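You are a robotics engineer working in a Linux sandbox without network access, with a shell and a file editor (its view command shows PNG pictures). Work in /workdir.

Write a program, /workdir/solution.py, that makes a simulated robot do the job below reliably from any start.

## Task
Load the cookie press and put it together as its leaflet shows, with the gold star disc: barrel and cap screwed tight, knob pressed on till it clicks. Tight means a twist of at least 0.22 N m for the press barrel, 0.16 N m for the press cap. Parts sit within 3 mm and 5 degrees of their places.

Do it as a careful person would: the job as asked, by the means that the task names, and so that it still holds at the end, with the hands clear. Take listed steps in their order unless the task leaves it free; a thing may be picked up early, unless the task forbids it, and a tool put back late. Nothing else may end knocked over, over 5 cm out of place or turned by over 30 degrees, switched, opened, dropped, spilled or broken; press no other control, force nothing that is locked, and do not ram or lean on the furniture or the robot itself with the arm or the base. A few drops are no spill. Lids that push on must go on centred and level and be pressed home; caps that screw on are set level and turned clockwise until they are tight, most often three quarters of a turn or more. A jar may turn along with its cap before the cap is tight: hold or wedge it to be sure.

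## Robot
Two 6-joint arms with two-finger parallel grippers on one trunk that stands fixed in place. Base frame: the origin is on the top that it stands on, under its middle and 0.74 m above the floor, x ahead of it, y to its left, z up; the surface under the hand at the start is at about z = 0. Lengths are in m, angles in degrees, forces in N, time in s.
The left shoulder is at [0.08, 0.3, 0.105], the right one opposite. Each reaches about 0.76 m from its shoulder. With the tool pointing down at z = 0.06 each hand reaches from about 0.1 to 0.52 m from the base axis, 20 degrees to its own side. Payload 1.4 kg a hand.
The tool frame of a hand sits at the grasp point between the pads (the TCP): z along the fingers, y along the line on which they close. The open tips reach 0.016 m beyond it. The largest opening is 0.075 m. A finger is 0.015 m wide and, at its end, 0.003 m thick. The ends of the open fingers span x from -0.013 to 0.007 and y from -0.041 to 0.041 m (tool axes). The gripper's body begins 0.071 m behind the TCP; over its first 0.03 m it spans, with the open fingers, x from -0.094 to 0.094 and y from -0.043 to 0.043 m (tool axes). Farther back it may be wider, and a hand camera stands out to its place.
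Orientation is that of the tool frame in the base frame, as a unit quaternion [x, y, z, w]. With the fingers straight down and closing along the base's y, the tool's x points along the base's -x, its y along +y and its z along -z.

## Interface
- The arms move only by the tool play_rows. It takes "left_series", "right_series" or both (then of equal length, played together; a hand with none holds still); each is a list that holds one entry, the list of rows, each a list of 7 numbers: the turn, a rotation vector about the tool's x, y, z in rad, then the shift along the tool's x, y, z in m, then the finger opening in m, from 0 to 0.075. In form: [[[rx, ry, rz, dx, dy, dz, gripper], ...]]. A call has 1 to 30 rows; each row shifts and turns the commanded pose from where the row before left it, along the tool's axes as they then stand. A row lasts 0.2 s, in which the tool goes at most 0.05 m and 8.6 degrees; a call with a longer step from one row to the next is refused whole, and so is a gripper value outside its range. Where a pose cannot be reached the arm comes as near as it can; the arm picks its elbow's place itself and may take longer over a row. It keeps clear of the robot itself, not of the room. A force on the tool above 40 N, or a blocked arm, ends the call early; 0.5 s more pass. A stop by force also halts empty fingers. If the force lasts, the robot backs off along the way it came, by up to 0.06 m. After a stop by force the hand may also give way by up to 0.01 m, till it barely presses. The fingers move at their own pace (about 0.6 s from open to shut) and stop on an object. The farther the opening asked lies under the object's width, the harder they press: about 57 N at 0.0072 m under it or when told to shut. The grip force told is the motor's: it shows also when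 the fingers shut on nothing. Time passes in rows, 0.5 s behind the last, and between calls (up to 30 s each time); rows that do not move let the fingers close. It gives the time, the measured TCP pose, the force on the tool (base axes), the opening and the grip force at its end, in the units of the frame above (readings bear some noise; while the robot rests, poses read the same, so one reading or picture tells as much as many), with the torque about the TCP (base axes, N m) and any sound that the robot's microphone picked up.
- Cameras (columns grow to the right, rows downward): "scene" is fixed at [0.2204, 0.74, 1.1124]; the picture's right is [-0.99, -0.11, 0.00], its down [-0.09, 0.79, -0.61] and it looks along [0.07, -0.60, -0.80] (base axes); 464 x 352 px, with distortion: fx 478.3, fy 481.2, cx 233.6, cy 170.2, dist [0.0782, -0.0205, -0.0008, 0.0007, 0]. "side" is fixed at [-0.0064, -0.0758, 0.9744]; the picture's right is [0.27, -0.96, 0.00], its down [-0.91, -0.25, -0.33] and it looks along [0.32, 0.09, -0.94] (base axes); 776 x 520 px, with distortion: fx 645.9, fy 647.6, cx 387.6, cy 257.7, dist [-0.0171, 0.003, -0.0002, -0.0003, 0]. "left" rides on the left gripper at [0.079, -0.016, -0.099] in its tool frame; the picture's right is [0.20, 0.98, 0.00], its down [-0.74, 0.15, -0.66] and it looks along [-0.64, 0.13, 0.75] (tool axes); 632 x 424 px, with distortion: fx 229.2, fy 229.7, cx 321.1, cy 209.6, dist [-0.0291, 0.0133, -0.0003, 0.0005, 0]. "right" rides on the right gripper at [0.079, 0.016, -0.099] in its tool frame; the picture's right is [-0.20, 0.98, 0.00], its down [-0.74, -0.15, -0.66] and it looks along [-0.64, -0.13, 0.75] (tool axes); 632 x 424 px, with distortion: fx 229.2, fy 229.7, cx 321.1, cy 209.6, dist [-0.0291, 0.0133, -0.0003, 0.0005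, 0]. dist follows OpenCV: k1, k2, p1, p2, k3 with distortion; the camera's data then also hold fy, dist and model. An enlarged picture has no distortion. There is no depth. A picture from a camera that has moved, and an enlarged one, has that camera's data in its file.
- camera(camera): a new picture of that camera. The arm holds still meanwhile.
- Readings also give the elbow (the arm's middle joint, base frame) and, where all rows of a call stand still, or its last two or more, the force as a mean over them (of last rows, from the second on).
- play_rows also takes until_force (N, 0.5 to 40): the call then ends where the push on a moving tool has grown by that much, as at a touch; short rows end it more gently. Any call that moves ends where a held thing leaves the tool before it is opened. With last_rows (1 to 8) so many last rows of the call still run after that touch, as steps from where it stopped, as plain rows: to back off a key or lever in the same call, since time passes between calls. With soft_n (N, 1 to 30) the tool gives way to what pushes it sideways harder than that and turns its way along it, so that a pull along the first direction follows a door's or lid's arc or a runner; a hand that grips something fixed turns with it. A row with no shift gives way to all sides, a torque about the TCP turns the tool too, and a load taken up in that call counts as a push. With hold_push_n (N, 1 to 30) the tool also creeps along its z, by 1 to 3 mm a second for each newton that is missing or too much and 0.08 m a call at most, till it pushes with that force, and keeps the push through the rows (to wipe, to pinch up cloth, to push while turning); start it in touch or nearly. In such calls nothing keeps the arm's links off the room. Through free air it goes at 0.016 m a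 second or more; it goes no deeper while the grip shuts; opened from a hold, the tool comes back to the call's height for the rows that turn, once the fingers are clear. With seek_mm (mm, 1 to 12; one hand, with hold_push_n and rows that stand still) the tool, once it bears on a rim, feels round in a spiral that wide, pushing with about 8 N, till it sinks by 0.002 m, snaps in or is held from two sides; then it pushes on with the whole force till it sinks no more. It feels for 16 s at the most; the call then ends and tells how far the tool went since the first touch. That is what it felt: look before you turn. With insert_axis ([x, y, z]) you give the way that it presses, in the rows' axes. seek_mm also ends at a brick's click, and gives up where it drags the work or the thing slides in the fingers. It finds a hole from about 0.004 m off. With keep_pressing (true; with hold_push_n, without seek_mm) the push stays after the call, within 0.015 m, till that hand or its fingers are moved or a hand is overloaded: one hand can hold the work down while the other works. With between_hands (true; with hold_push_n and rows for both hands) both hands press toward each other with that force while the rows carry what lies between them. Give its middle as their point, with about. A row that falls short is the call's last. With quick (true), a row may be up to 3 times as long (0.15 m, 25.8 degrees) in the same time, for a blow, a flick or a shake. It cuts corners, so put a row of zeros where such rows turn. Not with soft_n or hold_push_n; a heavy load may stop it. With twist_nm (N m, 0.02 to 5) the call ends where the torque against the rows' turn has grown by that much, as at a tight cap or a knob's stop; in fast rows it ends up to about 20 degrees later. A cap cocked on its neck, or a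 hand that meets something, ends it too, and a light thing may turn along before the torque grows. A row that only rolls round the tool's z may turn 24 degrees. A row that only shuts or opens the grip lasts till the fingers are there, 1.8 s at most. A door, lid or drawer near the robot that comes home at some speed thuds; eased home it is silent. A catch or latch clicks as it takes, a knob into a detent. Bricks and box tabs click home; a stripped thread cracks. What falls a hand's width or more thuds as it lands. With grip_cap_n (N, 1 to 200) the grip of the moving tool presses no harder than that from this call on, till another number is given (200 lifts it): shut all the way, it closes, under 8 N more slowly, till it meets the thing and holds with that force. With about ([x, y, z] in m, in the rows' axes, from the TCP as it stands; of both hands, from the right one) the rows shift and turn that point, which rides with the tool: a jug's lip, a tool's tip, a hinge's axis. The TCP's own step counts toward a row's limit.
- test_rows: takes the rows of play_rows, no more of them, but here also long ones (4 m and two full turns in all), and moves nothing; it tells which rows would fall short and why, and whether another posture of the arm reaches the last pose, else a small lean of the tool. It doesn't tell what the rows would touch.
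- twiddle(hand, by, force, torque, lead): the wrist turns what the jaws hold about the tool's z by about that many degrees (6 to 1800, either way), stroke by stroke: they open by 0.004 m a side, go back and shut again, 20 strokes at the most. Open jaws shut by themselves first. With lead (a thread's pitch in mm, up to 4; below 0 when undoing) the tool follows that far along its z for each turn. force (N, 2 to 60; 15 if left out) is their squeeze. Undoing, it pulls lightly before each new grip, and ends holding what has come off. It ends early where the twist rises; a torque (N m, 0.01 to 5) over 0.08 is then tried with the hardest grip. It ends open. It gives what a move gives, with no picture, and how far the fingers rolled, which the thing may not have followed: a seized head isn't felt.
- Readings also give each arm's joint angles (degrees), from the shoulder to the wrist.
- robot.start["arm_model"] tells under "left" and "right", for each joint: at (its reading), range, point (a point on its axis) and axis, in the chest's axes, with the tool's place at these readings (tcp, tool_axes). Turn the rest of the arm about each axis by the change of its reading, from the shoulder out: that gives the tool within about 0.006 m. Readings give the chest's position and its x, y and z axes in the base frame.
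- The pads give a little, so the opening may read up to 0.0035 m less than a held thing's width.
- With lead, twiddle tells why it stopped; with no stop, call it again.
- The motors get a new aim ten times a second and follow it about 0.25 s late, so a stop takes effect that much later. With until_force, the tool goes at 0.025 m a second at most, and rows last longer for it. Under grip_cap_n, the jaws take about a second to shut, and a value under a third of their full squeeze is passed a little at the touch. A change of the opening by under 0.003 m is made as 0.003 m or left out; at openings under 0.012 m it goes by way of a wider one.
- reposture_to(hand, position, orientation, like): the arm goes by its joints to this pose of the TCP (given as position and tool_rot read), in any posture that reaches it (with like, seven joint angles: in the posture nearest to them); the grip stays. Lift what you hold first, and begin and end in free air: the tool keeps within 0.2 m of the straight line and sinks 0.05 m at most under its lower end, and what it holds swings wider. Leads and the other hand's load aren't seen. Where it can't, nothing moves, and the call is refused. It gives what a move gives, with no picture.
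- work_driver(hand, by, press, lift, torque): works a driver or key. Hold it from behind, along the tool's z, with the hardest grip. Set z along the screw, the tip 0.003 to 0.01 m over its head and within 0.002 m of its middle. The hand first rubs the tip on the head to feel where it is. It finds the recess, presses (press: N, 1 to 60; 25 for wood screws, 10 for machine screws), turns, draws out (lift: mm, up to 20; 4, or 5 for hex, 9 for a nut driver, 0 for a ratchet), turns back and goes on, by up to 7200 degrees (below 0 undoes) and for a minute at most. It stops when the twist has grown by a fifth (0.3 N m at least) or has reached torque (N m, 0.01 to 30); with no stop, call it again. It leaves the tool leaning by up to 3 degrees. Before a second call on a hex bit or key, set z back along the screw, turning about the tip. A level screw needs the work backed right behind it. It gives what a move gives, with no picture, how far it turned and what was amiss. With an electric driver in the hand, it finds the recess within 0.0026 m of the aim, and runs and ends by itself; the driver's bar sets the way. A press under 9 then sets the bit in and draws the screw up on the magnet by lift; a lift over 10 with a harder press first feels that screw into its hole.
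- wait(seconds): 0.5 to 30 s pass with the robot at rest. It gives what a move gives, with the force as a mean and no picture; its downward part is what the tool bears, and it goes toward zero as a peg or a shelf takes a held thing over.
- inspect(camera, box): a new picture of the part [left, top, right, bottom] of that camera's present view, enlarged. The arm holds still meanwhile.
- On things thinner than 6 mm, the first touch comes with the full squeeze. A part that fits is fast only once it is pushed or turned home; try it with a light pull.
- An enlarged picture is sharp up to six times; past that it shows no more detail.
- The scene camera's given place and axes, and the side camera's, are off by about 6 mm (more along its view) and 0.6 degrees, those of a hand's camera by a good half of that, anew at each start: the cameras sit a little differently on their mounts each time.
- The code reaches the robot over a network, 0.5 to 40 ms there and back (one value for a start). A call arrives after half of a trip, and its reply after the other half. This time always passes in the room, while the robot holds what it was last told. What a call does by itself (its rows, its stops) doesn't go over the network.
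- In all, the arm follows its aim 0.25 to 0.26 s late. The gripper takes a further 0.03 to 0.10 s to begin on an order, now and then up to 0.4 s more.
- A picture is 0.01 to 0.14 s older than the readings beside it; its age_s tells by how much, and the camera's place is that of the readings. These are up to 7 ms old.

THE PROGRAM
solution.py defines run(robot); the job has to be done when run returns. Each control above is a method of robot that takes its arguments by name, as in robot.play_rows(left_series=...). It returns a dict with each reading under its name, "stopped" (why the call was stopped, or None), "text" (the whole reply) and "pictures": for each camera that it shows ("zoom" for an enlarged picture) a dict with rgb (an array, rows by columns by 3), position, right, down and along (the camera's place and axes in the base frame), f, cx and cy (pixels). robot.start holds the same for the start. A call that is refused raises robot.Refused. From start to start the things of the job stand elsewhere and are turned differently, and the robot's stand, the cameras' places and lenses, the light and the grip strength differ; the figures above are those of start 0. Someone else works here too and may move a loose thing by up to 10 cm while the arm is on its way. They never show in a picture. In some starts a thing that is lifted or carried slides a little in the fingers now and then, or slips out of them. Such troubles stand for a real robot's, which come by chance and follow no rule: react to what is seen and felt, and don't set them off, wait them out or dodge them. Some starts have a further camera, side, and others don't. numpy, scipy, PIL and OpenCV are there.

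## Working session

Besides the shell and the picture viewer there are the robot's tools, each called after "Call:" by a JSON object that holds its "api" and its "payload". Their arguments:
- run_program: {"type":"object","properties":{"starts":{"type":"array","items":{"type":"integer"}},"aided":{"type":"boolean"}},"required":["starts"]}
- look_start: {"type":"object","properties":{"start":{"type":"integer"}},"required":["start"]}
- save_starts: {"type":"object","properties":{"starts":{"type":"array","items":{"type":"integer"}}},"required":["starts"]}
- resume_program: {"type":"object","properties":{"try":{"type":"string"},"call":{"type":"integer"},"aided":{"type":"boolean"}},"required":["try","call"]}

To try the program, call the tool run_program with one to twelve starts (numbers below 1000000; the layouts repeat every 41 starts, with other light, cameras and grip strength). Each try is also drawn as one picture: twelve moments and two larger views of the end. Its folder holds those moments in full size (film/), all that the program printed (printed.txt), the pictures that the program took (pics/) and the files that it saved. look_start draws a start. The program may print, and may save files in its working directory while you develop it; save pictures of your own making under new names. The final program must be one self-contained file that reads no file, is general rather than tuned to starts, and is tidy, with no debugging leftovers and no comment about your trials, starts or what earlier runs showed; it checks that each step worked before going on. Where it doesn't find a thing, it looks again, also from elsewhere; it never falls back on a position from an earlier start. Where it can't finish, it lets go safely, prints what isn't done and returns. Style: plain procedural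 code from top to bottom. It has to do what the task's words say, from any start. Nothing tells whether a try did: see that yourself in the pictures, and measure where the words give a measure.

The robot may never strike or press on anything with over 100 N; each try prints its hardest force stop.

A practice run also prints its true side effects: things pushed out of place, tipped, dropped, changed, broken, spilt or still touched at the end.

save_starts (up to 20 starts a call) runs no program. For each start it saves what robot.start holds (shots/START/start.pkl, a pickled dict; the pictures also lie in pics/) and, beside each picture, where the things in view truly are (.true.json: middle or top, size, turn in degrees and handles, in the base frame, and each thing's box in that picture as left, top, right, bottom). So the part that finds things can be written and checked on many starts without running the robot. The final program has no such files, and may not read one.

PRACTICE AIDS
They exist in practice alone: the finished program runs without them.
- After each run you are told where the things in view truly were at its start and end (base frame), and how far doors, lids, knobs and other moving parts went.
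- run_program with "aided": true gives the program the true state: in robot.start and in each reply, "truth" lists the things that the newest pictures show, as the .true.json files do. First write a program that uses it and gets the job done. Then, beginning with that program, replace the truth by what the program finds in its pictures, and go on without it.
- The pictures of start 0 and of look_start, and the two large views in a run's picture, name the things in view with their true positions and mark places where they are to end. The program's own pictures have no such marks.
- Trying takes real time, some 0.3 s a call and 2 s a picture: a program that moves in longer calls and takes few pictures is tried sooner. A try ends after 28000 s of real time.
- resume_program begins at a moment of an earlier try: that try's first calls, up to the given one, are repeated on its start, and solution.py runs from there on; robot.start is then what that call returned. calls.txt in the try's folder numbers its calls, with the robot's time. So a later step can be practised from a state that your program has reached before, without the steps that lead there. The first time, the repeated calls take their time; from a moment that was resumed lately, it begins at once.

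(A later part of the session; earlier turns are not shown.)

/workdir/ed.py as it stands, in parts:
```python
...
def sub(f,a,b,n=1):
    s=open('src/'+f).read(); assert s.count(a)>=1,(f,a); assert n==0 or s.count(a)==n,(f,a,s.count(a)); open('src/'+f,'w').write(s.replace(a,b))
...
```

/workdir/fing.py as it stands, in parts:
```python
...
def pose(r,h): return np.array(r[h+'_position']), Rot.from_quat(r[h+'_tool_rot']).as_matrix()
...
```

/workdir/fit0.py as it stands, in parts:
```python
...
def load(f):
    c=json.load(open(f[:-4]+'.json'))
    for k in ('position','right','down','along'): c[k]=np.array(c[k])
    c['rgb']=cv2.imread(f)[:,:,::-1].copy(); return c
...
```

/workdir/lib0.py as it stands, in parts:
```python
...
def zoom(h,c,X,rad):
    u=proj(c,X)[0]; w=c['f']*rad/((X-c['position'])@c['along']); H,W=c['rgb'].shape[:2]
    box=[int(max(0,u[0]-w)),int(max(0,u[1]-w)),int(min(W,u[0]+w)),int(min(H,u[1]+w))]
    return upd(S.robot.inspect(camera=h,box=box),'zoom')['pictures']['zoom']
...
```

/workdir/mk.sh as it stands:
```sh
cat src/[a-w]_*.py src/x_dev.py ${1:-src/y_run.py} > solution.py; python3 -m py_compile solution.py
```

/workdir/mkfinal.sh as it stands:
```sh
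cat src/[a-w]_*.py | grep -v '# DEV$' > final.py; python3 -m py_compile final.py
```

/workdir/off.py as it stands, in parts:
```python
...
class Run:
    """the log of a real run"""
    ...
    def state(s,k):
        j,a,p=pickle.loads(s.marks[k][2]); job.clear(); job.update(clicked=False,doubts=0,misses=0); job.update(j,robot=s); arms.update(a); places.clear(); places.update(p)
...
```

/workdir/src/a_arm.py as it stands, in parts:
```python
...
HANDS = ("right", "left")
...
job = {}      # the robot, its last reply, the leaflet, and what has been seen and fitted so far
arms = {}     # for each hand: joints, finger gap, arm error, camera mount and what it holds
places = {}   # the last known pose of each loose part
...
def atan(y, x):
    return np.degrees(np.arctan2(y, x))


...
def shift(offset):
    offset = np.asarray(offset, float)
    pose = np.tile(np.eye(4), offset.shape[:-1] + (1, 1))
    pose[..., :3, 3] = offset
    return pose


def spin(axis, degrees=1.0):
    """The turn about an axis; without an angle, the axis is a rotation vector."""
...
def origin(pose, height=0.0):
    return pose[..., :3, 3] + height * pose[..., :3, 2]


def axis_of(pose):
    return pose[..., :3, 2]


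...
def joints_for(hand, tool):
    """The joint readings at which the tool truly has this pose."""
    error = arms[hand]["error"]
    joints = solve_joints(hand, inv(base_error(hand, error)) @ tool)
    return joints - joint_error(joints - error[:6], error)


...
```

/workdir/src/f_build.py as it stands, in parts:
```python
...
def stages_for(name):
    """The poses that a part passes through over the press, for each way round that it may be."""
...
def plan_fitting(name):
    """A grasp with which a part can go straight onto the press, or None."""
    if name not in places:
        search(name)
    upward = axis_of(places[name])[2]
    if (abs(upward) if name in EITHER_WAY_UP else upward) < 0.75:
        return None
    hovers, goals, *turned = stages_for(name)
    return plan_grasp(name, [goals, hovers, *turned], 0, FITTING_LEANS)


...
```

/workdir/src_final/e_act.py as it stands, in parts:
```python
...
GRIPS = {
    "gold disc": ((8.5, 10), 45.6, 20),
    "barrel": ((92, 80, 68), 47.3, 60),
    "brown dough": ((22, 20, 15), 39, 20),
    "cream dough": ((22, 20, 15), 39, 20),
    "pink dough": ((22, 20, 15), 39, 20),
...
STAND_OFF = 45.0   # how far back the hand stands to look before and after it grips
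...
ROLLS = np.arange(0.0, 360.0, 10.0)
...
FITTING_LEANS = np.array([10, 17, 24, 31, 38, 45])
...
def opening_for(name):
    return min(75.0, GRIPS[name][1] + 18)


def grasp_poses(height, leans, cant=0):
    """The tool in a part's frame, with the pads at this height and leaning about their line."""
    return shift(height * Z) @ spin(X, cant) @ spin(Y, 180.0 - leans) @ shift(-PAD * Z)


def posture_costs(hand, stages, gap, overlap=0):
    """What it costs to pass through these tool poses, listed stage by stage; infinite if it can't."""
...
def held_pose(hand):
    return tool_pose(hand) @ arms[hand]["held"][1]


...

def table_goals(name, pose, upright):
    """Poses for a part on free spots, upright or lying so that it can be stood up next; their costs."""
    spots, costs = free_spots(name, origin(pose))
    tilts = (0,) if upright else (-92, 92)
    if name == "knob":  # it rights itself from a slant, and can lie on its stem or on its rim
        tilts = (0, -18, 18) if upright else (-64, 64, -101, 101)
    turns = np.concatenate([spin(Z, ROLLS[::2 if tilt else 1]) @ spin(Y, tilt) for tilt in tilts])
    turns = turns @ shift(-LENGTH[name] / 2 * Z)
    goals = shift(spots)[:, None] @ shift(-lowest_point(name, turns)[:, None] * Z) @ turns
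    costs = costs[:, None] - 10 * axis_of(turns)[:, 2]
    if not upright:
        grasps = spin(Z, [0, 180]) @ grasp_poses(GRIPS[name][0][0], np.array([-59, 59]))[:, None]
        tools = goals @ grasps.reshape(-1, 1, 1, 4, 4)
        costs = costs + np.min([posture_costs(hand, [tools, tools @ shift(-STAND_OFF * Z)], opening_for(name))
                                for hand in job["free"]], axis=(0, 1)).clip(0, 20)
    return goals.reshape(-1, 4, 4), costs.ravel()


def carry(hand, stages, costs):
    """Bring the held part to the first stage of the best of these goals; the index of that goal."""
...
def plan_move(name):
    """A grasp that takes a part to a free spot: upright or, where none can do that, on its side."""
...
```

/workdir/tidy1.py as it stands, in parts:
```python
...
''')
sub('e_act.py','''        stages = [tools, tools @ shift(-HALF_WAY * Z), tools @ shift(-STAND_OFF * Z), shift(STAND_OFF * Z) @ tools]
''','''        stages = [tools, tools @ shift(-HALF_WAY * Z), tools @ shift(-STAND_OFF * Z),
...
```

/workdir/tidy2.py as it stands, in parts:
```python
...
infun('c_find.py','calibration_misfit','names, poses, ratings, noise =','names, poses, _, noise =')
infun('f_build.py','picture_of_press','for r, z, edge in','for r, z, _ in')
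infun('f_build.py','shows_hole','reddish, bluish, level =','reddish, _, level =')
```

```bash
cd /workdir; cat > ch2.py <<'EOF'
from ed import *
sub('e_act.py','''def grasp_poses(height, leans, cant=0):''','''def fitting_leans(name):
    """The camera would lose sight of the foot if the tall barrel were held at a strong lean."""
    return FITTING_LEANS[FITTING_LEANS < 35] if name == "barrel" else FITTING_LEANS


def grasp_poses(height, leans, cant=0):''')
sub('f_build.py','0, FITTING_LEANS)','0, fitting_leans(name))')
sub('e_act.py','''def table_goals(name, pose, upright):''','''def fitting_costs(name, spots):
    """What it would cost to take a part that stands on each of these spots to the press."""
    grasps = grasp_poses(GRIPS[name][0][0], fitting_leans(name))[:, None]
    tools = shift(spots)[:, None, None] @ spin(Z, ROLLS) @ grasps
    picks, puts = [tools, tools @ shift(-STAND_OFF * Z)], [poses @ grasps for poses in stages_for(name)]
    return np.min([posture_costs(hand, picks, opening_for(name)).min(axis=-1)
                   + posture_costs(hand, puts, opening_for(name)).min(axis=-1)
                   for hand in job["free"]], axis=(0, 2))


def table_goals(name, pose, upright):''')
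sub('e_act.py','''    if not upright:
        grasps = spin(Z, [0, 180])''','''    if upright:
        costs = costs + (fitting_costs(name, spots)[:, None] - 4).clip(0, 5)
    else:
        grasps = spin(Z, [0, 180])''')
EOF
python3 ch2.py; cat > t88.py <<'EOF'
from off import *
seen=pickle.load(open('seen_runs.pkl','rb'))
import builtins
def print(*a):
    if not str(a[0]).startswith(' '): builtins.print(*a,flush=True)
for n,d in sorted(seen.items())[int(sys.argv[1])::2]:
    r=Run(d); r.state(1); job.update(failures=0,free=HANDS); name='barrel'
    if name not in places: continue
    out=[]; t0=time.process_time()
    for k in range(5):
        plan=plan_fitting(name)
        if plan: out.append('FIT %s lean %.0f'%(plan[0],atan(plan[2][0,2],-plan[2][2,2]))); break
        try: hand,pose,grasp=plan_move(name)
        except Trouble as e: out.append(str(e)); break
        places.pop(name); arms[hand]['held']=name,inv(grasp); arms[hand]['joints']=joints_for(hand,shift(45*Z)@pose@grasp)
        choices=[table_goals(name,held_pose(hand),u) for u in (True,False)]; goals,costs=map(np.concatenate,zip(*choices))
        travel=lambda *a:None
        goal=goals[carry(hand,[shift(STAND_OFF*Z)@goals,shift(2*Z)@goals],costs)]
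        arms[hand]['held']=None; places[name]=goal
        out.append('%s %.0f -> %s %s f%.1f'%(hand,atan(grasp[0,2],-grasp[2,2]),origin(goal)[:2].astype(int),'up' if axis_of(goal)[2]>.7 else 'lying',0))
    print(n,origin(places['foot'])[:2].astype(int),' | '.join(out),'%.0fs'%(time.process_time()-t0))
EOF
(python3 t88.py 0 > o0.txt 2>&1 & python3 t88.py 1 > o1.txt 2>&1; wait); sort -n o0.txt o1.txt | sed 's/ f0.0//g'
```

```text
                          ^^^^^^^^^^^^^^^^^^^^^^
                          ^^^^^^^^^^^^^^^^^^^^^^
               ~~~~~^^^^^^^^^^^^^^^^^^^^^^^^^^^^^^^^^^^^^^^^^^^^^^^^^^^^^^^^
               ~~~~~^^^^^^^^^^^^^^^^^^^^^^^^^^^^^^^^^^^^^^^^^^^^^^^^^^^^^^^^
    goal=goals[carry(hand,[shift(STAND_OFF*Z)@goals,shift(2*Z)@goals],costs)]
    goal=goals[carry(hand,[shift(STAND_OFF*Z)@goals,shift(2*Z)@goals],costs)]
    reply = take_readings(job["robot"].play_rows(**{hand + "_series": [rows.round(9).tolist()]}, **options))
    reply = take_readings(job["robot"].play_rows(**{hand + "_series": [rows.round(9).tolist()]}, **options))
    stopped = drive(hand, path, 20 if arms[hand]["held"] else 30)
    stopped = drive(hand, path, 20 if arms[hand]["held"] else 30)
    stopped = play(hand, some)
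    stopped = play(hand, some)
    travel(hand, joints_for(hand, tools[0][best]))
    travel(hand, joints_for(hand, tools[0][best]))
    ~~~~~~^^^^^^^^^^^^^^^^^^^^^^^^^^^^^^^^^^^^^^^^
    ~~~~~~^^^^^^^^^^^^^^^^^^^^^^^^^^^^^^^^^^^^^^^^
  File "/workdir/src/a_arm.py", line 207, in play
  File "/workdir/src/a_arm.py", line 207, in play
  File "/workdir/src/a_arm.py", line 232, in drive
  File "/workdir/src/a_arm.py", line 232, in drive
  File "/workdir/src/d_plan.py", line 177, in travel
  File "/workdir/src/d_plan.py", line 177, in travel
  File "/workdir/src/e_act.py", line 318, in carry
  File "/workdir/src/e_act.py", line 318, in carry
  File "/workdir/t88.py", line 18, in <module>
  File "/workdir/t88.py", line 18, in <module>
  plan barrel ('right', [-94.0, -8.0, 138.0, 62.0, -43.0, -90.0], -52, 92) 4.4 0
  plan barrel ('right', [61.0, 15.0, 118.0, 66.0, 14.0, -31.0], 68, 92) 0.2 0
AttributeError: 'Run' object has no attribute 'play_rows'
AttributeError: 'Run' object has no attribute 'play_rows'
Traceback (most recent call last):
Traceback (most recent call last):
```

```bash
cd /workdir; sed -i 's/^import builtins/import builtins, off; off.travel=lambda *a:None; off.print=lambda *a:None/' t88.py; (python3 t88.py 0 > o0.txt 2>&1 & python3 t88.py 1 > o1.txt 2>&1; wait); sort -n o0.txt o1.txt | sed 's/ f0.0//g'
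```

```text
34 [ 341 -190] right -52 -> [ 220 -160] up | FIT right lean 17 1s
35 [ 314 -173] right 68 -> [160 180] up | FIT right lean 31 1s
39 [ 318 -158] right 120 -> [ 150 -111] lying | left -45 -> [160 -40] up | FIT right lean 24 2s
41 [349  -4] right -52 -> [ 380 -380] up | FIT right lean 24 1s
43 [338  22] right 105 -> [133 -45] lying | left 60 -> [160  20] up | FIT right lean 31 2s
46 [314 -40] right 60 -> [ 340 -420] up | FIT right lean 24 1s
52 [278 -61] right -59 -> [ 400 -420] up | FIT right lean 24 1s
59 [356  22] left 60 -> [160 -20] up | FIT left lean 24 1s
60 [ 257 -110] right 52 -> [320 240] up | FIT left lean 31 1s
63 [315 -59] right 90 -> [ 150 -171] lying | left -45 -> [160 -60] up | FIT left lean 31 2s
66 [ 358 -126] right 68 -> [320 300] up | FIT left lean 31 1s
68 [341 -48] left -52 -> [160 -40] up | FIT right lean 24 1s
70 [326 -58] left -45 -> [160 -80] up | FIT left lean 31 1s
82 [349  -4] right -52 -> [ 400 -380] up | FIT right lean 24 1s
83 [312 -76] right -66 -> [ 360 -420] up | FIT right lean 24 1s
84 [338  21] right 105 -> [133 -45] lying | left 60 -> [160  20] up | FIT right lean 31 2s
85 [387  30] right -52 -> [ 360 -380] up | FIT right lean 31 1s
86 [371  37] right -66 -> [ 360 -380] up | FIT right lean 31 1s
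87 [314 -41] right 60 -> [ 340 -420] up | FIT right lean 24 1s
88 [393 -19] right -45 -> [160  40] up | FIT right lean 31 1s
89 [246 -65] right 60 -> [ 460 -380] up | FIT right lean 24 1s
90 [259 -29] right 105 -> [ 270 -402] lying | right 90 -> [ 299 -453] lying | right 68 -> [ 340 -400] up | FIT right lean 24 2s
91 [282  -8] right -90 -> [200 -53] lying | left -45 -> [380 420] up | FIT left lean 24 2s
92 [328 -56] right -120 -> [ 186 -165] lying | left -45 -> [160 -60] up | FIT left lean 31 2s
93 [276 -62] right -52 -> [ 380 -420] up | FIT right lean 24 1s
95 [376  24] right 105 -> [133 -45] lying | left 60 -> [160  20] up | FIT right lean 31 2s
96 [255 -96] right 120 -> [150 -91] lying | left -52 -> [360 300] up | FIT left lean 24 1s
97 [325  39] right 52 -> [160 -20] up | FIT left lean 24 1s
98 [220 -40] right -66 -> [ 460 -420] up | FIT right lean 24 1s
99 [323 -63] right 52 -> [ 300 -420] up | FIT right lean 24 1s
100 [355  22] left 60 -> [160 -20] up | FIT left lean 24 1s
101 [ 258 -109] right 52 -> [300 260] up | FIT left lean 24 1s
102 [310 -94] right 45 -> [160 -40] up | FIT right lean 24 1s
103 [336  55] left -52 -> [160  20] up | FIT left lean 24 1s
104 [315 -60] right 90 -> [ 150 -151] lying | left -45 -> [160 -80] up | FIT left lean 31 2s
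105 [ 266 -171] right -52 -> [ 360 -240] up | FIT right lean 17 1s
106 [381   4] right 120 -> [133 -65] lying | left 60 -> [200 -60] up | FIT left lean 24 2s
107 [393 -59] right 68 -> [380 320] up | FIT left lean 31 1s
108 [320  -6] right 68 -> [ 380 -380] up | FIT right lean 24 1s
109 [340 -48] left -52 -> [160 -20] up | FIT right lean 24 1s
110 [ 378 -156] right -45 -> [160 -80] up | FIT right lean 24 1s
```

```bash
cd /workdir; grep -E '^==' runs/074_start39/dev.txt | tr '\n' ';'; echo; sed -n '/brown dough cpu/,/cream dough cpu/p' runs/074_start39/dev.txt | cut -c1-150; python3 - <<'EOF'
import glob,cv2,numpy as np,os
F=sorted(glob.glob('/workdir/runs/073_start39/pics/*zoom.png'),key=lambda f:int(os.path.basename(f).split('_')[0]))
print(len(F),[os.path.basename(f) for f in F[:3]])
L=[l.split() for l in open('/workdir/runs/073_start39/calls.txt')]; ins=[int(l[0]) for l in L if l[-1]=='inspect']; print(len(ins))
sel=[(c,f) for c,f in zip(ins,F[len(F)-len(ins):]) if 440<=c<=560]
W=200; out=np.zeros((((len(sel)+7)//8)*W,8*W,3),np.uint8)
for k,(c,f) in enumerate(sel):
    im=cv2.imread(f); s=W/max(im.shape[:2]); im=cv2.resize(im,None,fx=s,fy=s,interpolation=cv2.INTER_AREA)[:W,:W]; cv2.putText(im,str(c),(4,16),0,0.55,(0,0,255),2); out[k//8*W:k//8*W+im.shape[0],k%8*W:k%8*W+im.shape[1]]=im
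cv2.imwrite('/workdir/my/m.png',out)
EOF
```

```text
== call 136 surveyed cpu 41;== call 174 gold disc cpu 45;== call 370 barrel cpu 58;== call 422 brown dough cpu 62;== call 461 cream dough cpu 66;== call 539 pink dough cpu 73;== call 587 plunger cpu 77;== call 723 cap cpu 83;== call 766 collar cpu 88;== call 873 knob cpu 96;== call 875 end cpu 96;
== call 422 brown dough cpu 62
  plan cream dough ('right', [53.0, 34.0, 83.0, 32.0, -5.0, -6.0], 31, 22) 2.5 0
  see cream dough 0.74 [-2.    2.52  3.42] 0.1
  see cream dough 0.73 [ 0.45  0.09 -0.03] 0.0
  held cream dough 0.73 [12.23 -0.26 25.15] [-0.52 -0.   -0.85] was [12.69  0.66 25.82] gap 35.2
  press mouth 0.74 [ 311.5  -155.22   -1.15] [0.43 0.47]
  aim 143 [-0.66 -2.63 -7.32] 0.45
  press mouth 0.72 [ 310.89 -154.37   -1.33] [0.53 0.53]
  aim 143 [-0.06  1.05 -0.2 ] 0.27
  press mouth 0.72 [ 310.91 -154.39   -1.35] [0.51 0.53]
  aim 132 [ -1.66   0.32 -11.24] 0.25
  press mouth 0.75 [ 310.73 -153.84   -1.06] [0.76 0.48]
  aim 132 [0.07 0.01 0.51] 0.4
  lower 10.0 [ -0.11   0.06 -11.4 ] [-0.03 -0.15  0.02  0.11 -0.05  0.03] 1.0
  height cream dough [ 310.35 -154.37   -1.21] rest 0.68 0.38 [0. 0.] part 0.78 0.32 [-0.5  0. ]
== call 461 cream dough cpu 66
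256 ['008_zoom.png', '011_zoom.png', '015_zoom.png']
256
```

View /workdir/my/m.png

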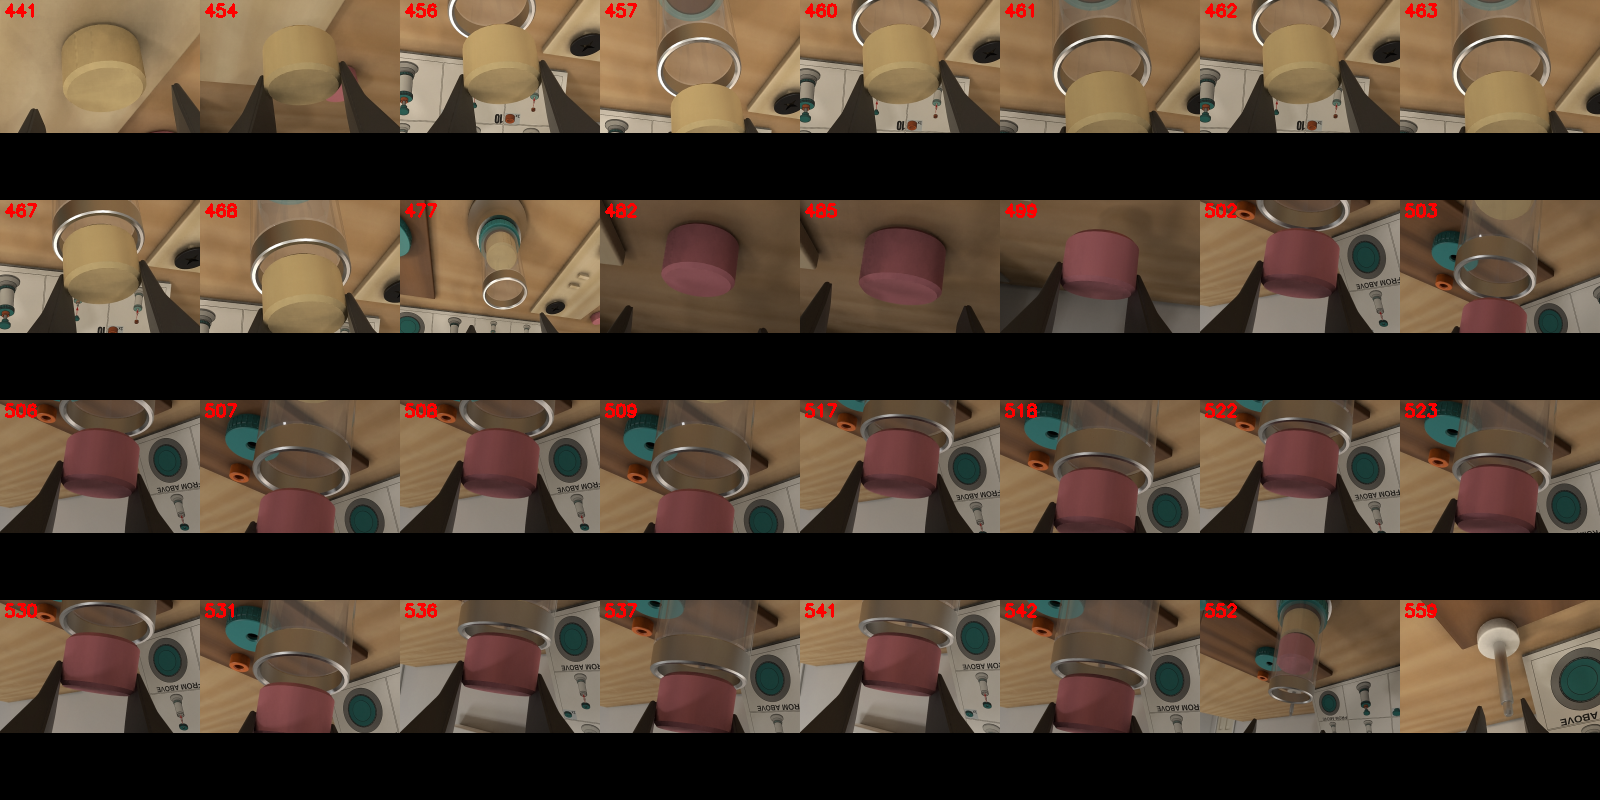

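```bash
cd /workdir; cat > fpics.py <<'EOF'
import glob,cv2,numpy as np,os,sys
d,a,b=sys.argv[1],int(sys.argv[2]),int(sys.argv[3])
sel=[(int(os.path.basename(f).split('_')[0])-1,f) for f in glob.glob('/workdir/runs/%s/pics/*zoom.png'%d)]
sel=sorted(s for s in sel if a<=s[0]<=b)
W,H=300,202; out=np.zeros((((len(sel)+4)//5)*H,5*W,3),np.uint8)
for k,(c,f) in enumerate(sel):
    im=cv2.resize(cv2.imread(f),(W,H),interpolation=cv2.INTER_AREA); cv2.putText(im,str(c),(4,16),0,0.55,(0,0,255),2); out[k//5*H:k//5*H+H,k%5*W:k%5*W+W]=im
cv2.imwrite('/workdir/my/m.png',out)
EOF
python3 fpics.py 073_start39 385 455
```

```text
(no output)
```

View /workdir/my/m.png

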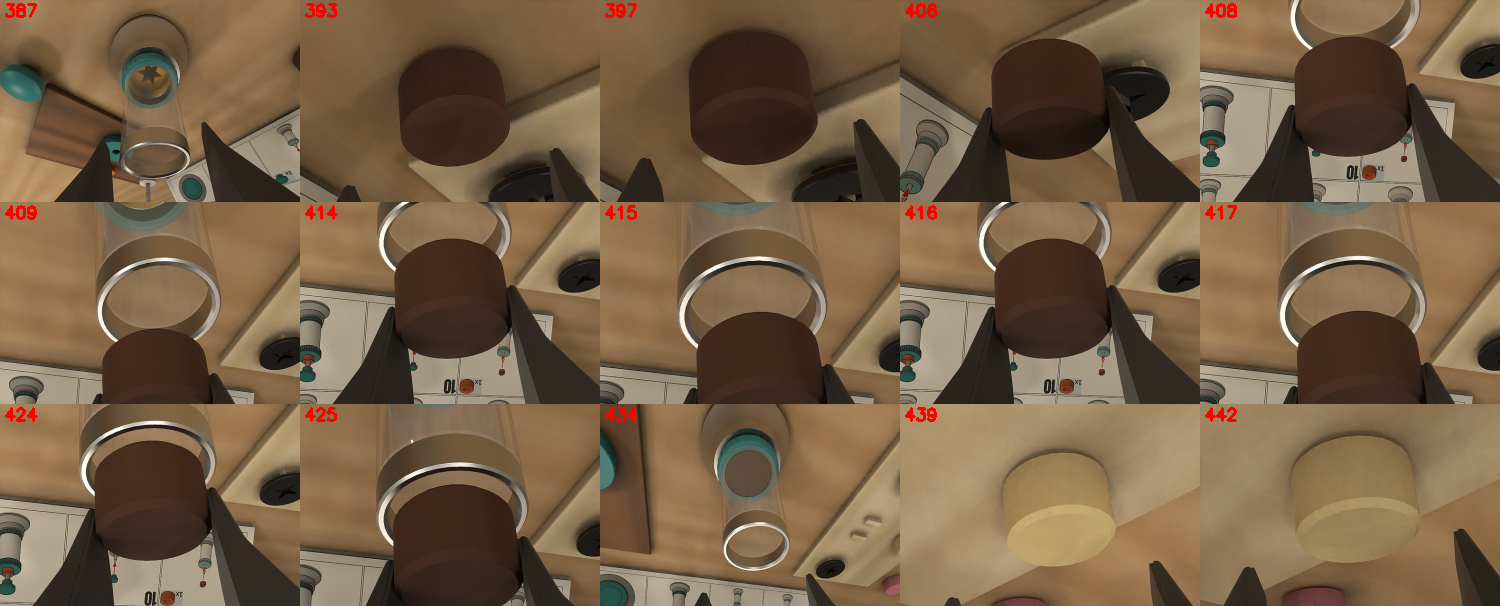

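```bash
cd /workdir; cat runs/073_start39/printed.txt; sed -n '432,480p' runs/073_start39/calls.txt | awk '{printf "%s:%s:%s ",$1,$2,substr($4,1,1)}'; echo; ls runs/073_start39/pics | grep png | tr '\n' ' ' | sed 's/_zoom.png//g' | cut -c 560-900; ls runs/073_start39/film
```

```text
trouble: the cream dough is not in the fingers
trouble: the cream dough is not in the fingers
the cookie press is loaded and put together
432:438.2:i 433:438.5:i 434:439.7:p 435:440.6:p 436:442.8:p 437:443.6:p 438:443.6:i 439:444.9:p 440:445.6:p 441:445.6:i 442:447.4:p 443:448.1:p 444:448.8:p 445:449.6:p 446:450.5:p 447:451.2:p 448:451.9:p 449:452.8:p 450:453.7:p 451:455.0:p 452:455.9:p 453:457.4:p 454:457.4:i 455:461.6:p 456:461.6:i 457:461.9:i 458:462.9:p 459:463.7:p 460:463.7:i 461:463.9:i 462:464.2:i 463:464.4:i 464:465.6:p 465:466.4:p 466:467.1:p 467:467.1:i 468:467.3:i 469:468.7:p 470:469.8:p 471:470.5:p 472:471.5:p 473:472.4:p 474:473.3:p 475:474.2:p 476:475.7:p 477:475.7:i 478:477.5:p 479:478.4:p 480:480.9:p 
74 280 281 284 285 302 324 344 369 388 394 398 407 409 410 415 416 417 418 425 426 435 440 443 464 465 468 469 473 474 479 482 495 498 499 502 503 504 505 509 510 519 524 528 542 545 546 549 550 551 552 561 562 566 567 574 575 580 581 585 586 596 604 607 614 616 617 619 620 623 624 625 626 631 632 635 636 640 641 654 659 662 669 672 673 67
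00_0s.png
01_34s.png
02_75s.png
03_104s.png
04_152s.png
05_214s.png
06_303s.png
07_416s.png
08_570s.png
09_669s.png
10_786s.png
11_913s.png
```

```bash
cd /workdir; python3 fpics.py 073_start39 440 520; wc -l runs/073_start39/calls.txt; ls runs/073_start39/pics/*.png | wc -l
```

```text
895 runs/073_start39/calls.txt
260
```

View /workdir/my/m.png

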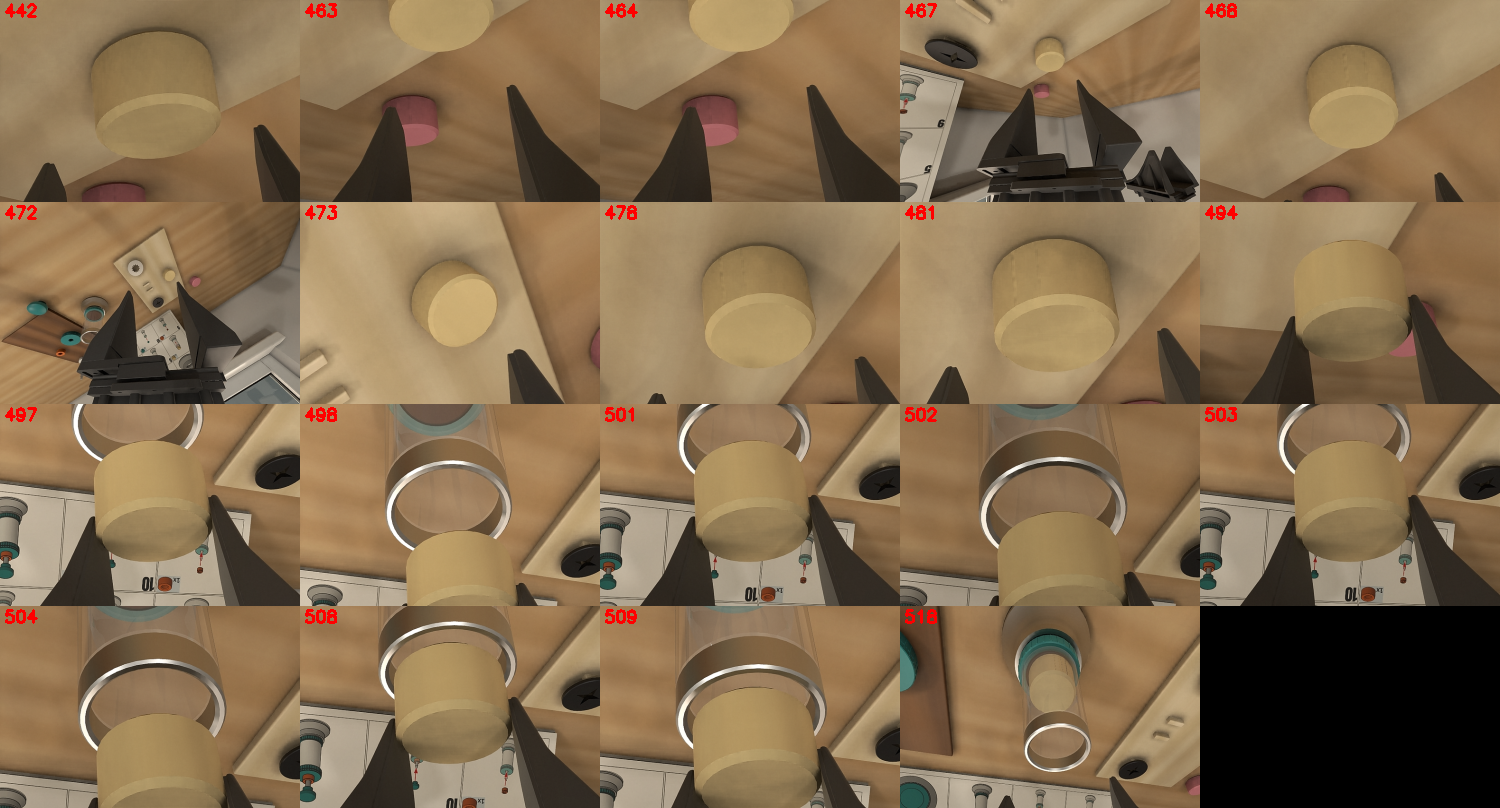

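```bash
cd /workdir; sh mkfinal.sh; awk 'length>110' final.py; python3 lint.py | head -5; sh mk.sh
```

```text
unused top: {'run'}
--- 
+++ 
@@ -29 +29 @@
-    except (Trouble, job['robot'].Refused) as trouble:
```

Call:
{"api": "run_program", "payload": {"starts": [34,35,38,75,76,79,72,73,74,77,78,80], "aided": false}}

```text
start 34: the simulator could not run this start; take another

start 35: the program did not end by itself; ended at 88 s after 107 calls; force stops 0; side effects: none; picture: runs/075_start35/film.png
truly, at the start (base frame, m): cookie press foot middle [0.313, -0.174, 0.017], turned -91.0 degrees; gold star disc middle [0.291, -0.029, 0.02], turned -91.0 degrees; brown dough round middle [0.138, -0.064, 0.012], turned -55.0 degrees; cream dough round middle [0.341, 0.058, 0.022], turned -115.0 degrees; pink dough round middle [0.418, -0.28, 0.017], turned 90.0 degrees; press plunger middle [0.425, -0.542, 0.012], turned 161.0 degrees; orange stop collar middle [0.3, -0.43, 0.017], turned -90.0 degrees; press barrel middle [0.219, -0.205, 0.026], turned 94.0 degrees; press cap middle [0.314, -0.359, 0.018], turned 5.0 degrees; plunger knob middle [0.223, -0.43, 0.025], turned 144.0 degrees; press parts board middle [0.305, -0.38, 0.005], turned -90.0 degrees; dough board middle [0.292, 0.011, 0.009], turned -91.0 degrees; black cross disc middle [0.373, -0.031, 0.02], turned -91.0 degrees; silver sun disc middle [0.209, -0.028, 0.02], turned -91.0 degrees; yellow t-shirt middle [0.097, -0.994, 0.026], its own corners (two of the hem, then the upper outer ends) [[-0.017, -1.015, 0.002], [0.064, -1.015, 0.001], [0.115, -0.937, 0.004], [0.101, -0.999, 0.027]], the middle of its top edge [0.008, -0.959, 0.004], 23% lying open
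truly, at the end (base frame, m): cookie press foot middle [0.313, -0.174, 0.017], turned -91.0 degrees; gold star disc middle [0.291, -0.029, 0.02], turned -91.0 degrees; brown dough round middle [0.138, -0.064, 0.012], turned -55.0 degrees; cream dough round middle [0.341, 0.058, 0.022], turned -115.0 degrees; pink dough round middle [0.418, -0.28, 0.017], turned 90.0 degrees; press plunger middle [0.425, -0.542, 0.012], turned 161.0 degrees; orange stop collar middle [0.3, -0.43, 0.017], turned -90.0 degrees; press barrel middle [0.219, -0.205, 0.026], turned 94.0 degrees; press cap middle [0.314, -0.359, 0.018], turned 5.0 degrees; plunger knob middle [0.223, -0.43, 0.025], turned 144.0 degrees; press parts board middle [0.305, -0.38, 0.005], turned -90.0 degrees; silver sun disc middle [0.209, -0.028, 0.02], turned -91.0 degrees; dough board middle [0.292, 0.011, 0.009], turned -91.0 degrees; black cross disc middle [0.373, -0.031, 0.02], turned -91.0 degrees; cookie press leaflet middle [0.569, -0.137, 0.133], turned -92.0 degrees

start 38: the program ran to its end; ended at 1185 s after 922 calls; force stops 0; side effects: none; picture: runs/075_start38/film.png
truly, at the start (base frame, m): cookie press foot middle [0.336, 0.05, 0.017], turned -178.0 degrees; gold star disc middle [0.34, 0.176, 0.02], turned -89.0 degrees; brown dough round middle [0.307, -0.056, 0.012], turned 3.0 degrees; cream dough round middle [0.339, 0.256, 0.022], turned -89.0 degrees; pink dough round middle [0.417, 0.293, 0.022], turned 98.0 degrees; press plunger middle [0.38, -0.317, 0.042], turned 21.0 degrees; orange stop collar middle [0.35, -0.23, 0.017], turned -90.0 degrees; press barrel middle [0.433, -0.219, 0.036], turned -113.0 degrees; press cap middle [0.323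, -0.144, 0.018], turned 45.0 degrees; plunger knob middle [0.26, -0.238, 0.025], turned 149.0 degrees; dough board middle [0.34, 0.216, 0.009], turned -89.0 degrees; black cross disc middle [0.422, 0.177, 0.02], turned -89.0 degrees; press parts board middle [0.355, -0.18, 0.005], turned -90.0 degrees; silver sun disc middle [0.258, 0.175, 0.02], turned -89.0 degrees; cookie press leaflet middle [0.629, 0.055, 0.133], turned -90.0 degrees
truly, at the end (base frame, m): cookie press foot middle [0.333, 0.065, 0.017], turned 31.0 degrees; gold star disc middle [0.332, 0.065, 0.022], turned 106.0 degrees; brown dough round middle [0.332, 0.065, 0.036], turned 14.0 degrees; cream dough round middle [0.333, 0.066, 0.06], turned -125.0 degrees; pink dough round middle [0.334, 0.065, 0.084], turned 64.0 degrees; press plunger middle [0.332, 0.065, 0.137], turned 86.0 degrees; orange stop collar middle [0.333, 0.066, 0.142], turned -79.0 degrees; press barrel middle [0.333, 0.065, 0.077], turned -34.0 degrees; press cap middle [0.333, 0.065, 0.127], turned -112.0 degrees; plunger knob middle [0.332, 0.065, 0.183], turned 149.0 degrees; dough board middle [0.34, 0.216, 0.009], turned -89.0 degrees; silver sun disc middle [0.258, 0.175, 0.02], turned -89.0 degrees; press parts board middle [0.355, -0.18, 0.005], turned -90.0 degrees; black cross disc middle [0.422, 0.177, 0.02], turned -89.0 degrees; yellow t-shirt middle [0.147, -0.794, 0.026], its own corners (two of the hem, then the upper outer ends) [[0.033, -0.815, 0.002], [0.114, -0.815, 0.001], [0.165, -0.737, 0.004], [0.151, -0.799, 0.027]], the middle of its top edge [0.058, -0.759, 0.004], 23% lying open
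[922] the cookie press is loaded and put together

start 75: the simulator could not run this start; take another

start 76: the simulator could not run this start; take another

start 79: the simulator could not run this start; take another

start 72: the program ran to its end; ended at 1086 s after 852 calls; force stops 0; side effects: none; picture: runs/075_start72/film.png
truly, at the start (base frame, m): cookie press foot middle [0.265, -0.16, 0.017], turned 149.0 degrees; gold star disc middle [0.305, -0.02, 0.02], turned -90.0 degrees; brown dough round middle [0.222, 0.147, 0.012], turned -17.0 degrees; cream dough round middle [0.345, 0.06, 0.022], turned 16.0 degrees; pink dough round middle [0.423, 0.143, 0.012], turned -98.0 degrees; press plunger middle [0.291, -0.267, 0.042], turned -106.0 degrees; orange stop collar middle [0.333, -0.417, 0.017], turned -100.0 degrees; press barrel middle [0.387, -0.11, 0.026], turned 145.0 degrees; press cap middle [0.26, -0.428, 0.018], turned -72.0 degrees; plunger knob middle [0.361, -0.494, 0.015], turned 5.0 degrees; press parts board middle [0.305, -0.38, 0.005], turned -90.0 degrees; dough board middle [0.305, 0.02, 0.009], turned -90.0 degrees; black cross disc middle [0.387, -0.02, 0.02], turned -90.0 degrees; silver sun disc middle [0.223, -0.02, 0.02], turned -90.0 degrees; yellow t-shirt middle [0.097, -0.994, 0.026], its own corners (two of the hem, then the upper outer ends) [[-0.017, -1.015, 0.002], [0.064, -1.015, 0.001], [0.115, -0.937, 0.004], [0.101, -0.999, 0.027]], the middle of its top edge [0.008, -0.959, 0.004], 23% lying open
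truly, at the end (base frame, m): cookie press foot middle [0.266, -0.162, 0.017], turned 97.0 degrees; gold star disc middle [0.267, -0.161, 0.022], turned -155.0 degrees; brown dough round middle [0.267, -0.161, 0.036], turned -63.0 degrees; cream dough round middle [0.267, -0.162, 0.06], turned -14.0 degrees; pink dough round middle [0.267, -0.162, 0.084], turned -143.0 degrees; press plunger middle [0.267, -0.162, 0.137], turned -76.0 degrees; orange stop collar middle [0.267, -0.162, 0.142], turned -26.0 degrees; press barrel middle [0.266, -0.162, 0.076], turned -54.0 degrees; press cap middle [0.266, -0.162, 0.127], turned -178.0 degrees; plunger knob middle [0.267, -0.162, 0.183], turned 140.0 degrees; press parts board middle [0.307, -0.379, 0.005], turned -90.0 degrees; cookie press leaflet middle [0.577, -0.148, 0.133], turned -88.0 degrees; silver sun disc middle [0.223, -0.02, 0.02], turned -90.0 degrees; dough board middle [0.305, 0.02, 0.009], turned -90.0 degrees; black cross disc middle [0.387, -0.02, 0.02], turned -90.0 degrees
[852] the cookie press is loaded and put together

start 73: the simulator could not run this start; take another

start 74: the program ran to its end; ended at 1080 s after 839 calls; force stops 0; side effects: none; picture: runs/075_start74/film.png
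truly, at the start (base frame, m): cookie press foot middle [0.256, 0.004, 0.017], turned -114.0 degrees; gold star disc middle [0.307, 0.178, 0.02], turned -91.0 degrees; brown dough round middle [0.241, 0.355, 0.012], turned 67.0 degrees; cream dough round middle [0.309, 0.258, 0.022], turned -91.0 degrees; pink dough round middle [0.254, 0.112, 0.012], turned -42.0 degrees; press plunger middle [0.136, -0.21, 0.042], turned 74.0 degrees; orange stop collar middle [0.31, -0.228, 0.017], turned 83.0 degrees; press barrel middle [0.411, -0.053, 0.026], turned 145.0 degrees; press cap middle [0.268, -0.149, 0.018], turned 2.0 degrees; plunger knob middle [0.367, -0.321, 0.015], turned 161.0 degrees; black cross disc middle [0.389, 0.177, 0.02], turned -91.0 degrees; dough board middle [0.308, 0.218, 0.009], turned -91.0 degrees; press parts board middle [0.305, -0.18, 0.005], turned -90.0 degrees; silver sun disc middle [0.225, 0.18, 0.02], turned -91.0 degrees; cookie press leaflet middle [0.577, 0.02, 0.133], turned -90.0 degrees
truly, at the end (base frame, m): cookie press foot middle [0.238, 0.018, 0.017], turned -170.0 degrees; gold star disc middle [0.237, 0.018, 0.022], turned -175.0 degrees; brown dough round middle [0.237, 0.019, 0.036], turned -56.0 degrees; cream dough round middle [0.237, 0.019, 0.06], turned -165.0 degrees; pink dough round middle [0.238, 0.018, 0.084], turned -9.0 degrees; press plunger middle [0.238, 0.018, 0.137], turned 95.0 degrees; orange stop collar middle [0.238, 0.018, 0.142], turned 150.0 degrees; press barrel middle [0.238, 0.018, 0.076], turned 3.0 degrees; press cap middle [0.238, 0.018, 0.127], turned 170.0 degrees; plunger knob middle [0.238, 0.018, 0.183], turned -106.0 degrees; dough board middle [0.308, 0.218, 0.009], turned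 -91.0 degrees; silver sun disc middle [0.225, 0.18, 0.02], turned -91.0 degrees; black cross disc middle [0.389, 0.177, 0.02], turned -91.0 degrees; press parts board middle [0.305, -0.18, 0.005], turned -90.0 degrees; yellow t-shirt middle [0.097, -0.794, 0.026], its own corners (two of the hem, then the upper outer ends) [[-0.017, -0.815, 0.002], [0.064, -0.815, 0.001], [0.115, -0.737, 0.004], [0.101, -0.799, 0.027]], the middle of its top edge [0.008, -0.759, 0.004], 23% lying open
[839] the cookie press is loaded and put together

start 77: the program ran to its end; ended at 1230 s after 940 calls; force stops 0; side effects: none; picture: runs/075_start77/film.png
truly, at the start (base frame, m): cookie press foot middle [0.332, -0.073, 0.017], turned -51.0 degrees; gold star disc middle [0.355, 0.08, 0.02], turned -90.0 degrees; brown dough round middle [0.516, 0.21, 0.012], turned 115.0 degrees; cream dough round middle [0.355, 0.16, 0.022], turned -90.0 degrees; pink dough round middle [0.342, 0.225, 0.012], turned 161.0 degrees; press plunger middle [0.444, -0.169, 0.042], turned 93.0 degrees; orange stop collar middle [0.333, -0.323, 0.017], turned -127.0 degrees; press barrel middle [0.313, -0.16, 0.026], turned 68.0 degrees; press cap middle [0.314, -0.253, 0.018], turned -89.0 degrees; plunger knob middle [0.48, -0.013, 0.015], turned 71.0 degrees; press parts board middle [0.32, -0.288, 0.005], turned -89.0 degrees; dough board middle [0.355, 0.12, 0.009], turned -90.0 degrees; black cross disc middle [0.437, 0.08, 0.02], turned -90.0 degrees; silver sun disc middle [0.273, 0.08, 0.02], turned -90.0 degrees; cookie press leaflet middle [0.627, -0.082, 0.133], turned -90.0 degrees
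truly, at the end (base frame, m): cookie press foot middle [0.311, -0.059, 0.017], turned -158.0 degrees; gold star disc middle [0.312, -0.058, 0.022], turned 149.0 degrees; brown dough round middle [0.312, -0.058, 0.036], turned 23.0 degrees; cream dough round middle [0.312, -0.059, 0.06], turned -157.0 degrees; pink dough round middle [0.312, -0.058, 0.084], turned 124.0 degrees; press plunger middle [0.312, -0.058, 0.137], turned 61.0 degrees; orange stop collar middle [0.311, -0.058, 0.142], turned -85.0 degrees; press barrel middle [0.311, -0.059, 0.076], turned 12.0 degrees; press cap middle [0.311, -0.059, 0.127], turned 24.0 degrees; plunger knob middle [0.312, -0.058, 0.183], turned -156.0 degrees; press parts board middle [0.32, -0.288, 0.005], turned -89.0 degrees; dough board middle [0.355, 0.12, 0.009], turned -90.0 degrees; silver sun disc middle [0.273, 0.08, 0.02], turned -90.0 degrees; black cross disc middle [0.437, 0.08, 0.02], turned -90.0 degrees
[940] the cookie press is loaded and put together

start 78: the simulator could not run this start; take another

start 80: the program did not end by itself; ended at 107 s after 121 calls; force stops 0; side effects: none; picture: runs/075_start80/film.png
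truly, at the start (base frame, m): cookie press foot middle [0.318, -0.158, 0.017], turned -104.0 degrees; gold star disc middle [0.355, 0.03, 0.02], turned -90.0 degrees; brown dough round middle [0.445, -0.037, 0.012], turned -152.0 degrees; cream dough round middle [0.355, 0.11, 0.022], turned -90.0 degrees; pink dough round middle [0.459, 0.202, 0.012], turned 13.0 degrees; press plunger middle [0.478, -0.375, 0.052], turned 8.0 degrees; orange stop collar middle [0.375, -0.373, 0.017], turned 24.0 degrees; press barrel middle [0.473, -0.187, 0.025], turned 65.0 degrees; press cap middle [0.35, -0.295, 0.018], turned -90.0 degrees; plunger knob middle [0.212, -0.246, 0.015], turned -147.0 degrees; press parts board middle [0.355, -0.33, 0.005], turned -90.0 degrees; dough board middle [0.355, 0.07, 0.009], turned -90.0 degrees; cookie press leaflet middle [0.622, -0.152, 0.133], turned -90.0 degrees; black cross disc middle [0.437, 0.03, 0.02], turned -90.0 degrees; silver sun disc middle [0.273, 0.03, 0.02], turned -90.0 degrees
truly, at the end (base frame, m): cookie press foot middle [0.318, -0.158, 0.017], turned -104.0 degrees; gold star disc middle [0.355, 0.03, 0.02], turned -90.0 degrees; brown dough round middle [0.445, -0.037, 0.012], turned -152.0 degrees; cream dough round middle [0.355, 0.11, 0.022], turned -90.0 degrees; pink dough round middle [0.459, 0.202, 0.012], turned 13.0 degrees; press plunger middle [0.478, -0.375, 0.052], turned 8.0 degrees; orange stop collar middle [0.375, -0.373, 0.017], turned 24.0 degrees; press barrel middle [0.473, -0.187, 0.025], turned 65.0 degrees; press cap middle [0.35, -0.295, 0.018], turned -90.0 degrees; plunger knob middle [0.212, -0.246, 0.015], turned -147.0 degrees; press parts board middle [0.355, -0.33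, 0.005], turned -90.0 degrees; dough board middle [0.355, 0.07, 0.009], turned -90.0 degrees; silver sun disc middle [0.273, 0.03, 0.02], turned -90.0 degrees; black cross disc middle [0.437, 0.03, 0.02], turned -90.0 degrees
```

```bash
cd /workdir; ls runs | grep 075; for s in 35 80; do echo "-- $s"; ls runs/075_start$s; cat runs/075_start$s/printed.txt | tail -5; tail -3 runs/075_start$s/calls.txt; cat runs/075_start$s/dev.txt | tail -3; done; free -m; cat /sys/fs/cgroup/memory.max /sys/fs/cgroup/memory.peak /sys/fs/cgroup/memory.events 2>/dev/null; df -h /workdir /tmp | cat; uptime; ps aux --sort=-rss | head -8 | cut -c1-200; grep -h '^==' runs/075_start72/dev.txt | tr '\n' ';'
```

```text
075_start34
075_start35
075_start38
075_start72
075_start73
075_start74
075_start75
075_start76
075_start77
075_start78
075_start79
075_start80
-- 35
calls.txt
dev.txt
film
film.png
pics
printed.txt
solution.py
105 78.4 s inspect
106 78.9 s inspect
107 88.4 s inspect
-- 80
calls.txt
dev.txt
film
film.png
pics
printed.txt
solution.py
119 106.1 s play_rows
120 106.2 s inspect
121 107.4 s inspect
               total        used        free      shared  buff/cache   available
Mem:            3984         394        3535          13         316        3590
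Swap:              0           0           0
Filesystem      Size  Used Avail Use% Mounted on
/dev/vda        252G   12G   70G  15% /
/dev/vda        252G   12G   70G  15% /
 01:17:48 up 1 day, 15:42,  0 users,  load average: 0.02, 0.10, 1.92
USER       PID %CPU %MEM    VSZ   RSS TTY      STAT START   TIME COMMAND
root         1  0.4  0.3  67456 14932 ?        S<Ll Jan01   9:46 /process_api --firecracker-init --addr 0.0.0.0:2024 --max-ws-buffer-size 32768 --block-local-connections --log-vsock-port 5002 --contro
agent     8868  0.0  0.1   7112  4228 ?        R    01:17   0:00 ps aux --sort=-rss
agent     8845  0.0  0.0   6156  3396 ?        S    01:17   0:00 bash /dev/fd/3
agent      449  0.0  0.0   6156  3364 ?        Ss   Jan01   0:01 bash /dev/fd/3
agent     8870  0.0  0.0   7696  3352 ?        S    01:17   0:00 cut -c1-200
agent     8869  0.0  0.0   7696  3268 ?        S    01:17   0:00 head -8
== call 119 surveyed cpu 102;== call 156 gold disc cpu 105;== call 391 barrel cpu 121;== call 442 brown dough cpu 125;== call 483 cream dough cpu 129;== call 535 pink dough cpu 133;== call 572 plunger cpu 136;== call 710 cap cpu 141;== call 752 collar cpu 145;== call 849 knob cpu 151;== call 852 end cpu 151;
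```

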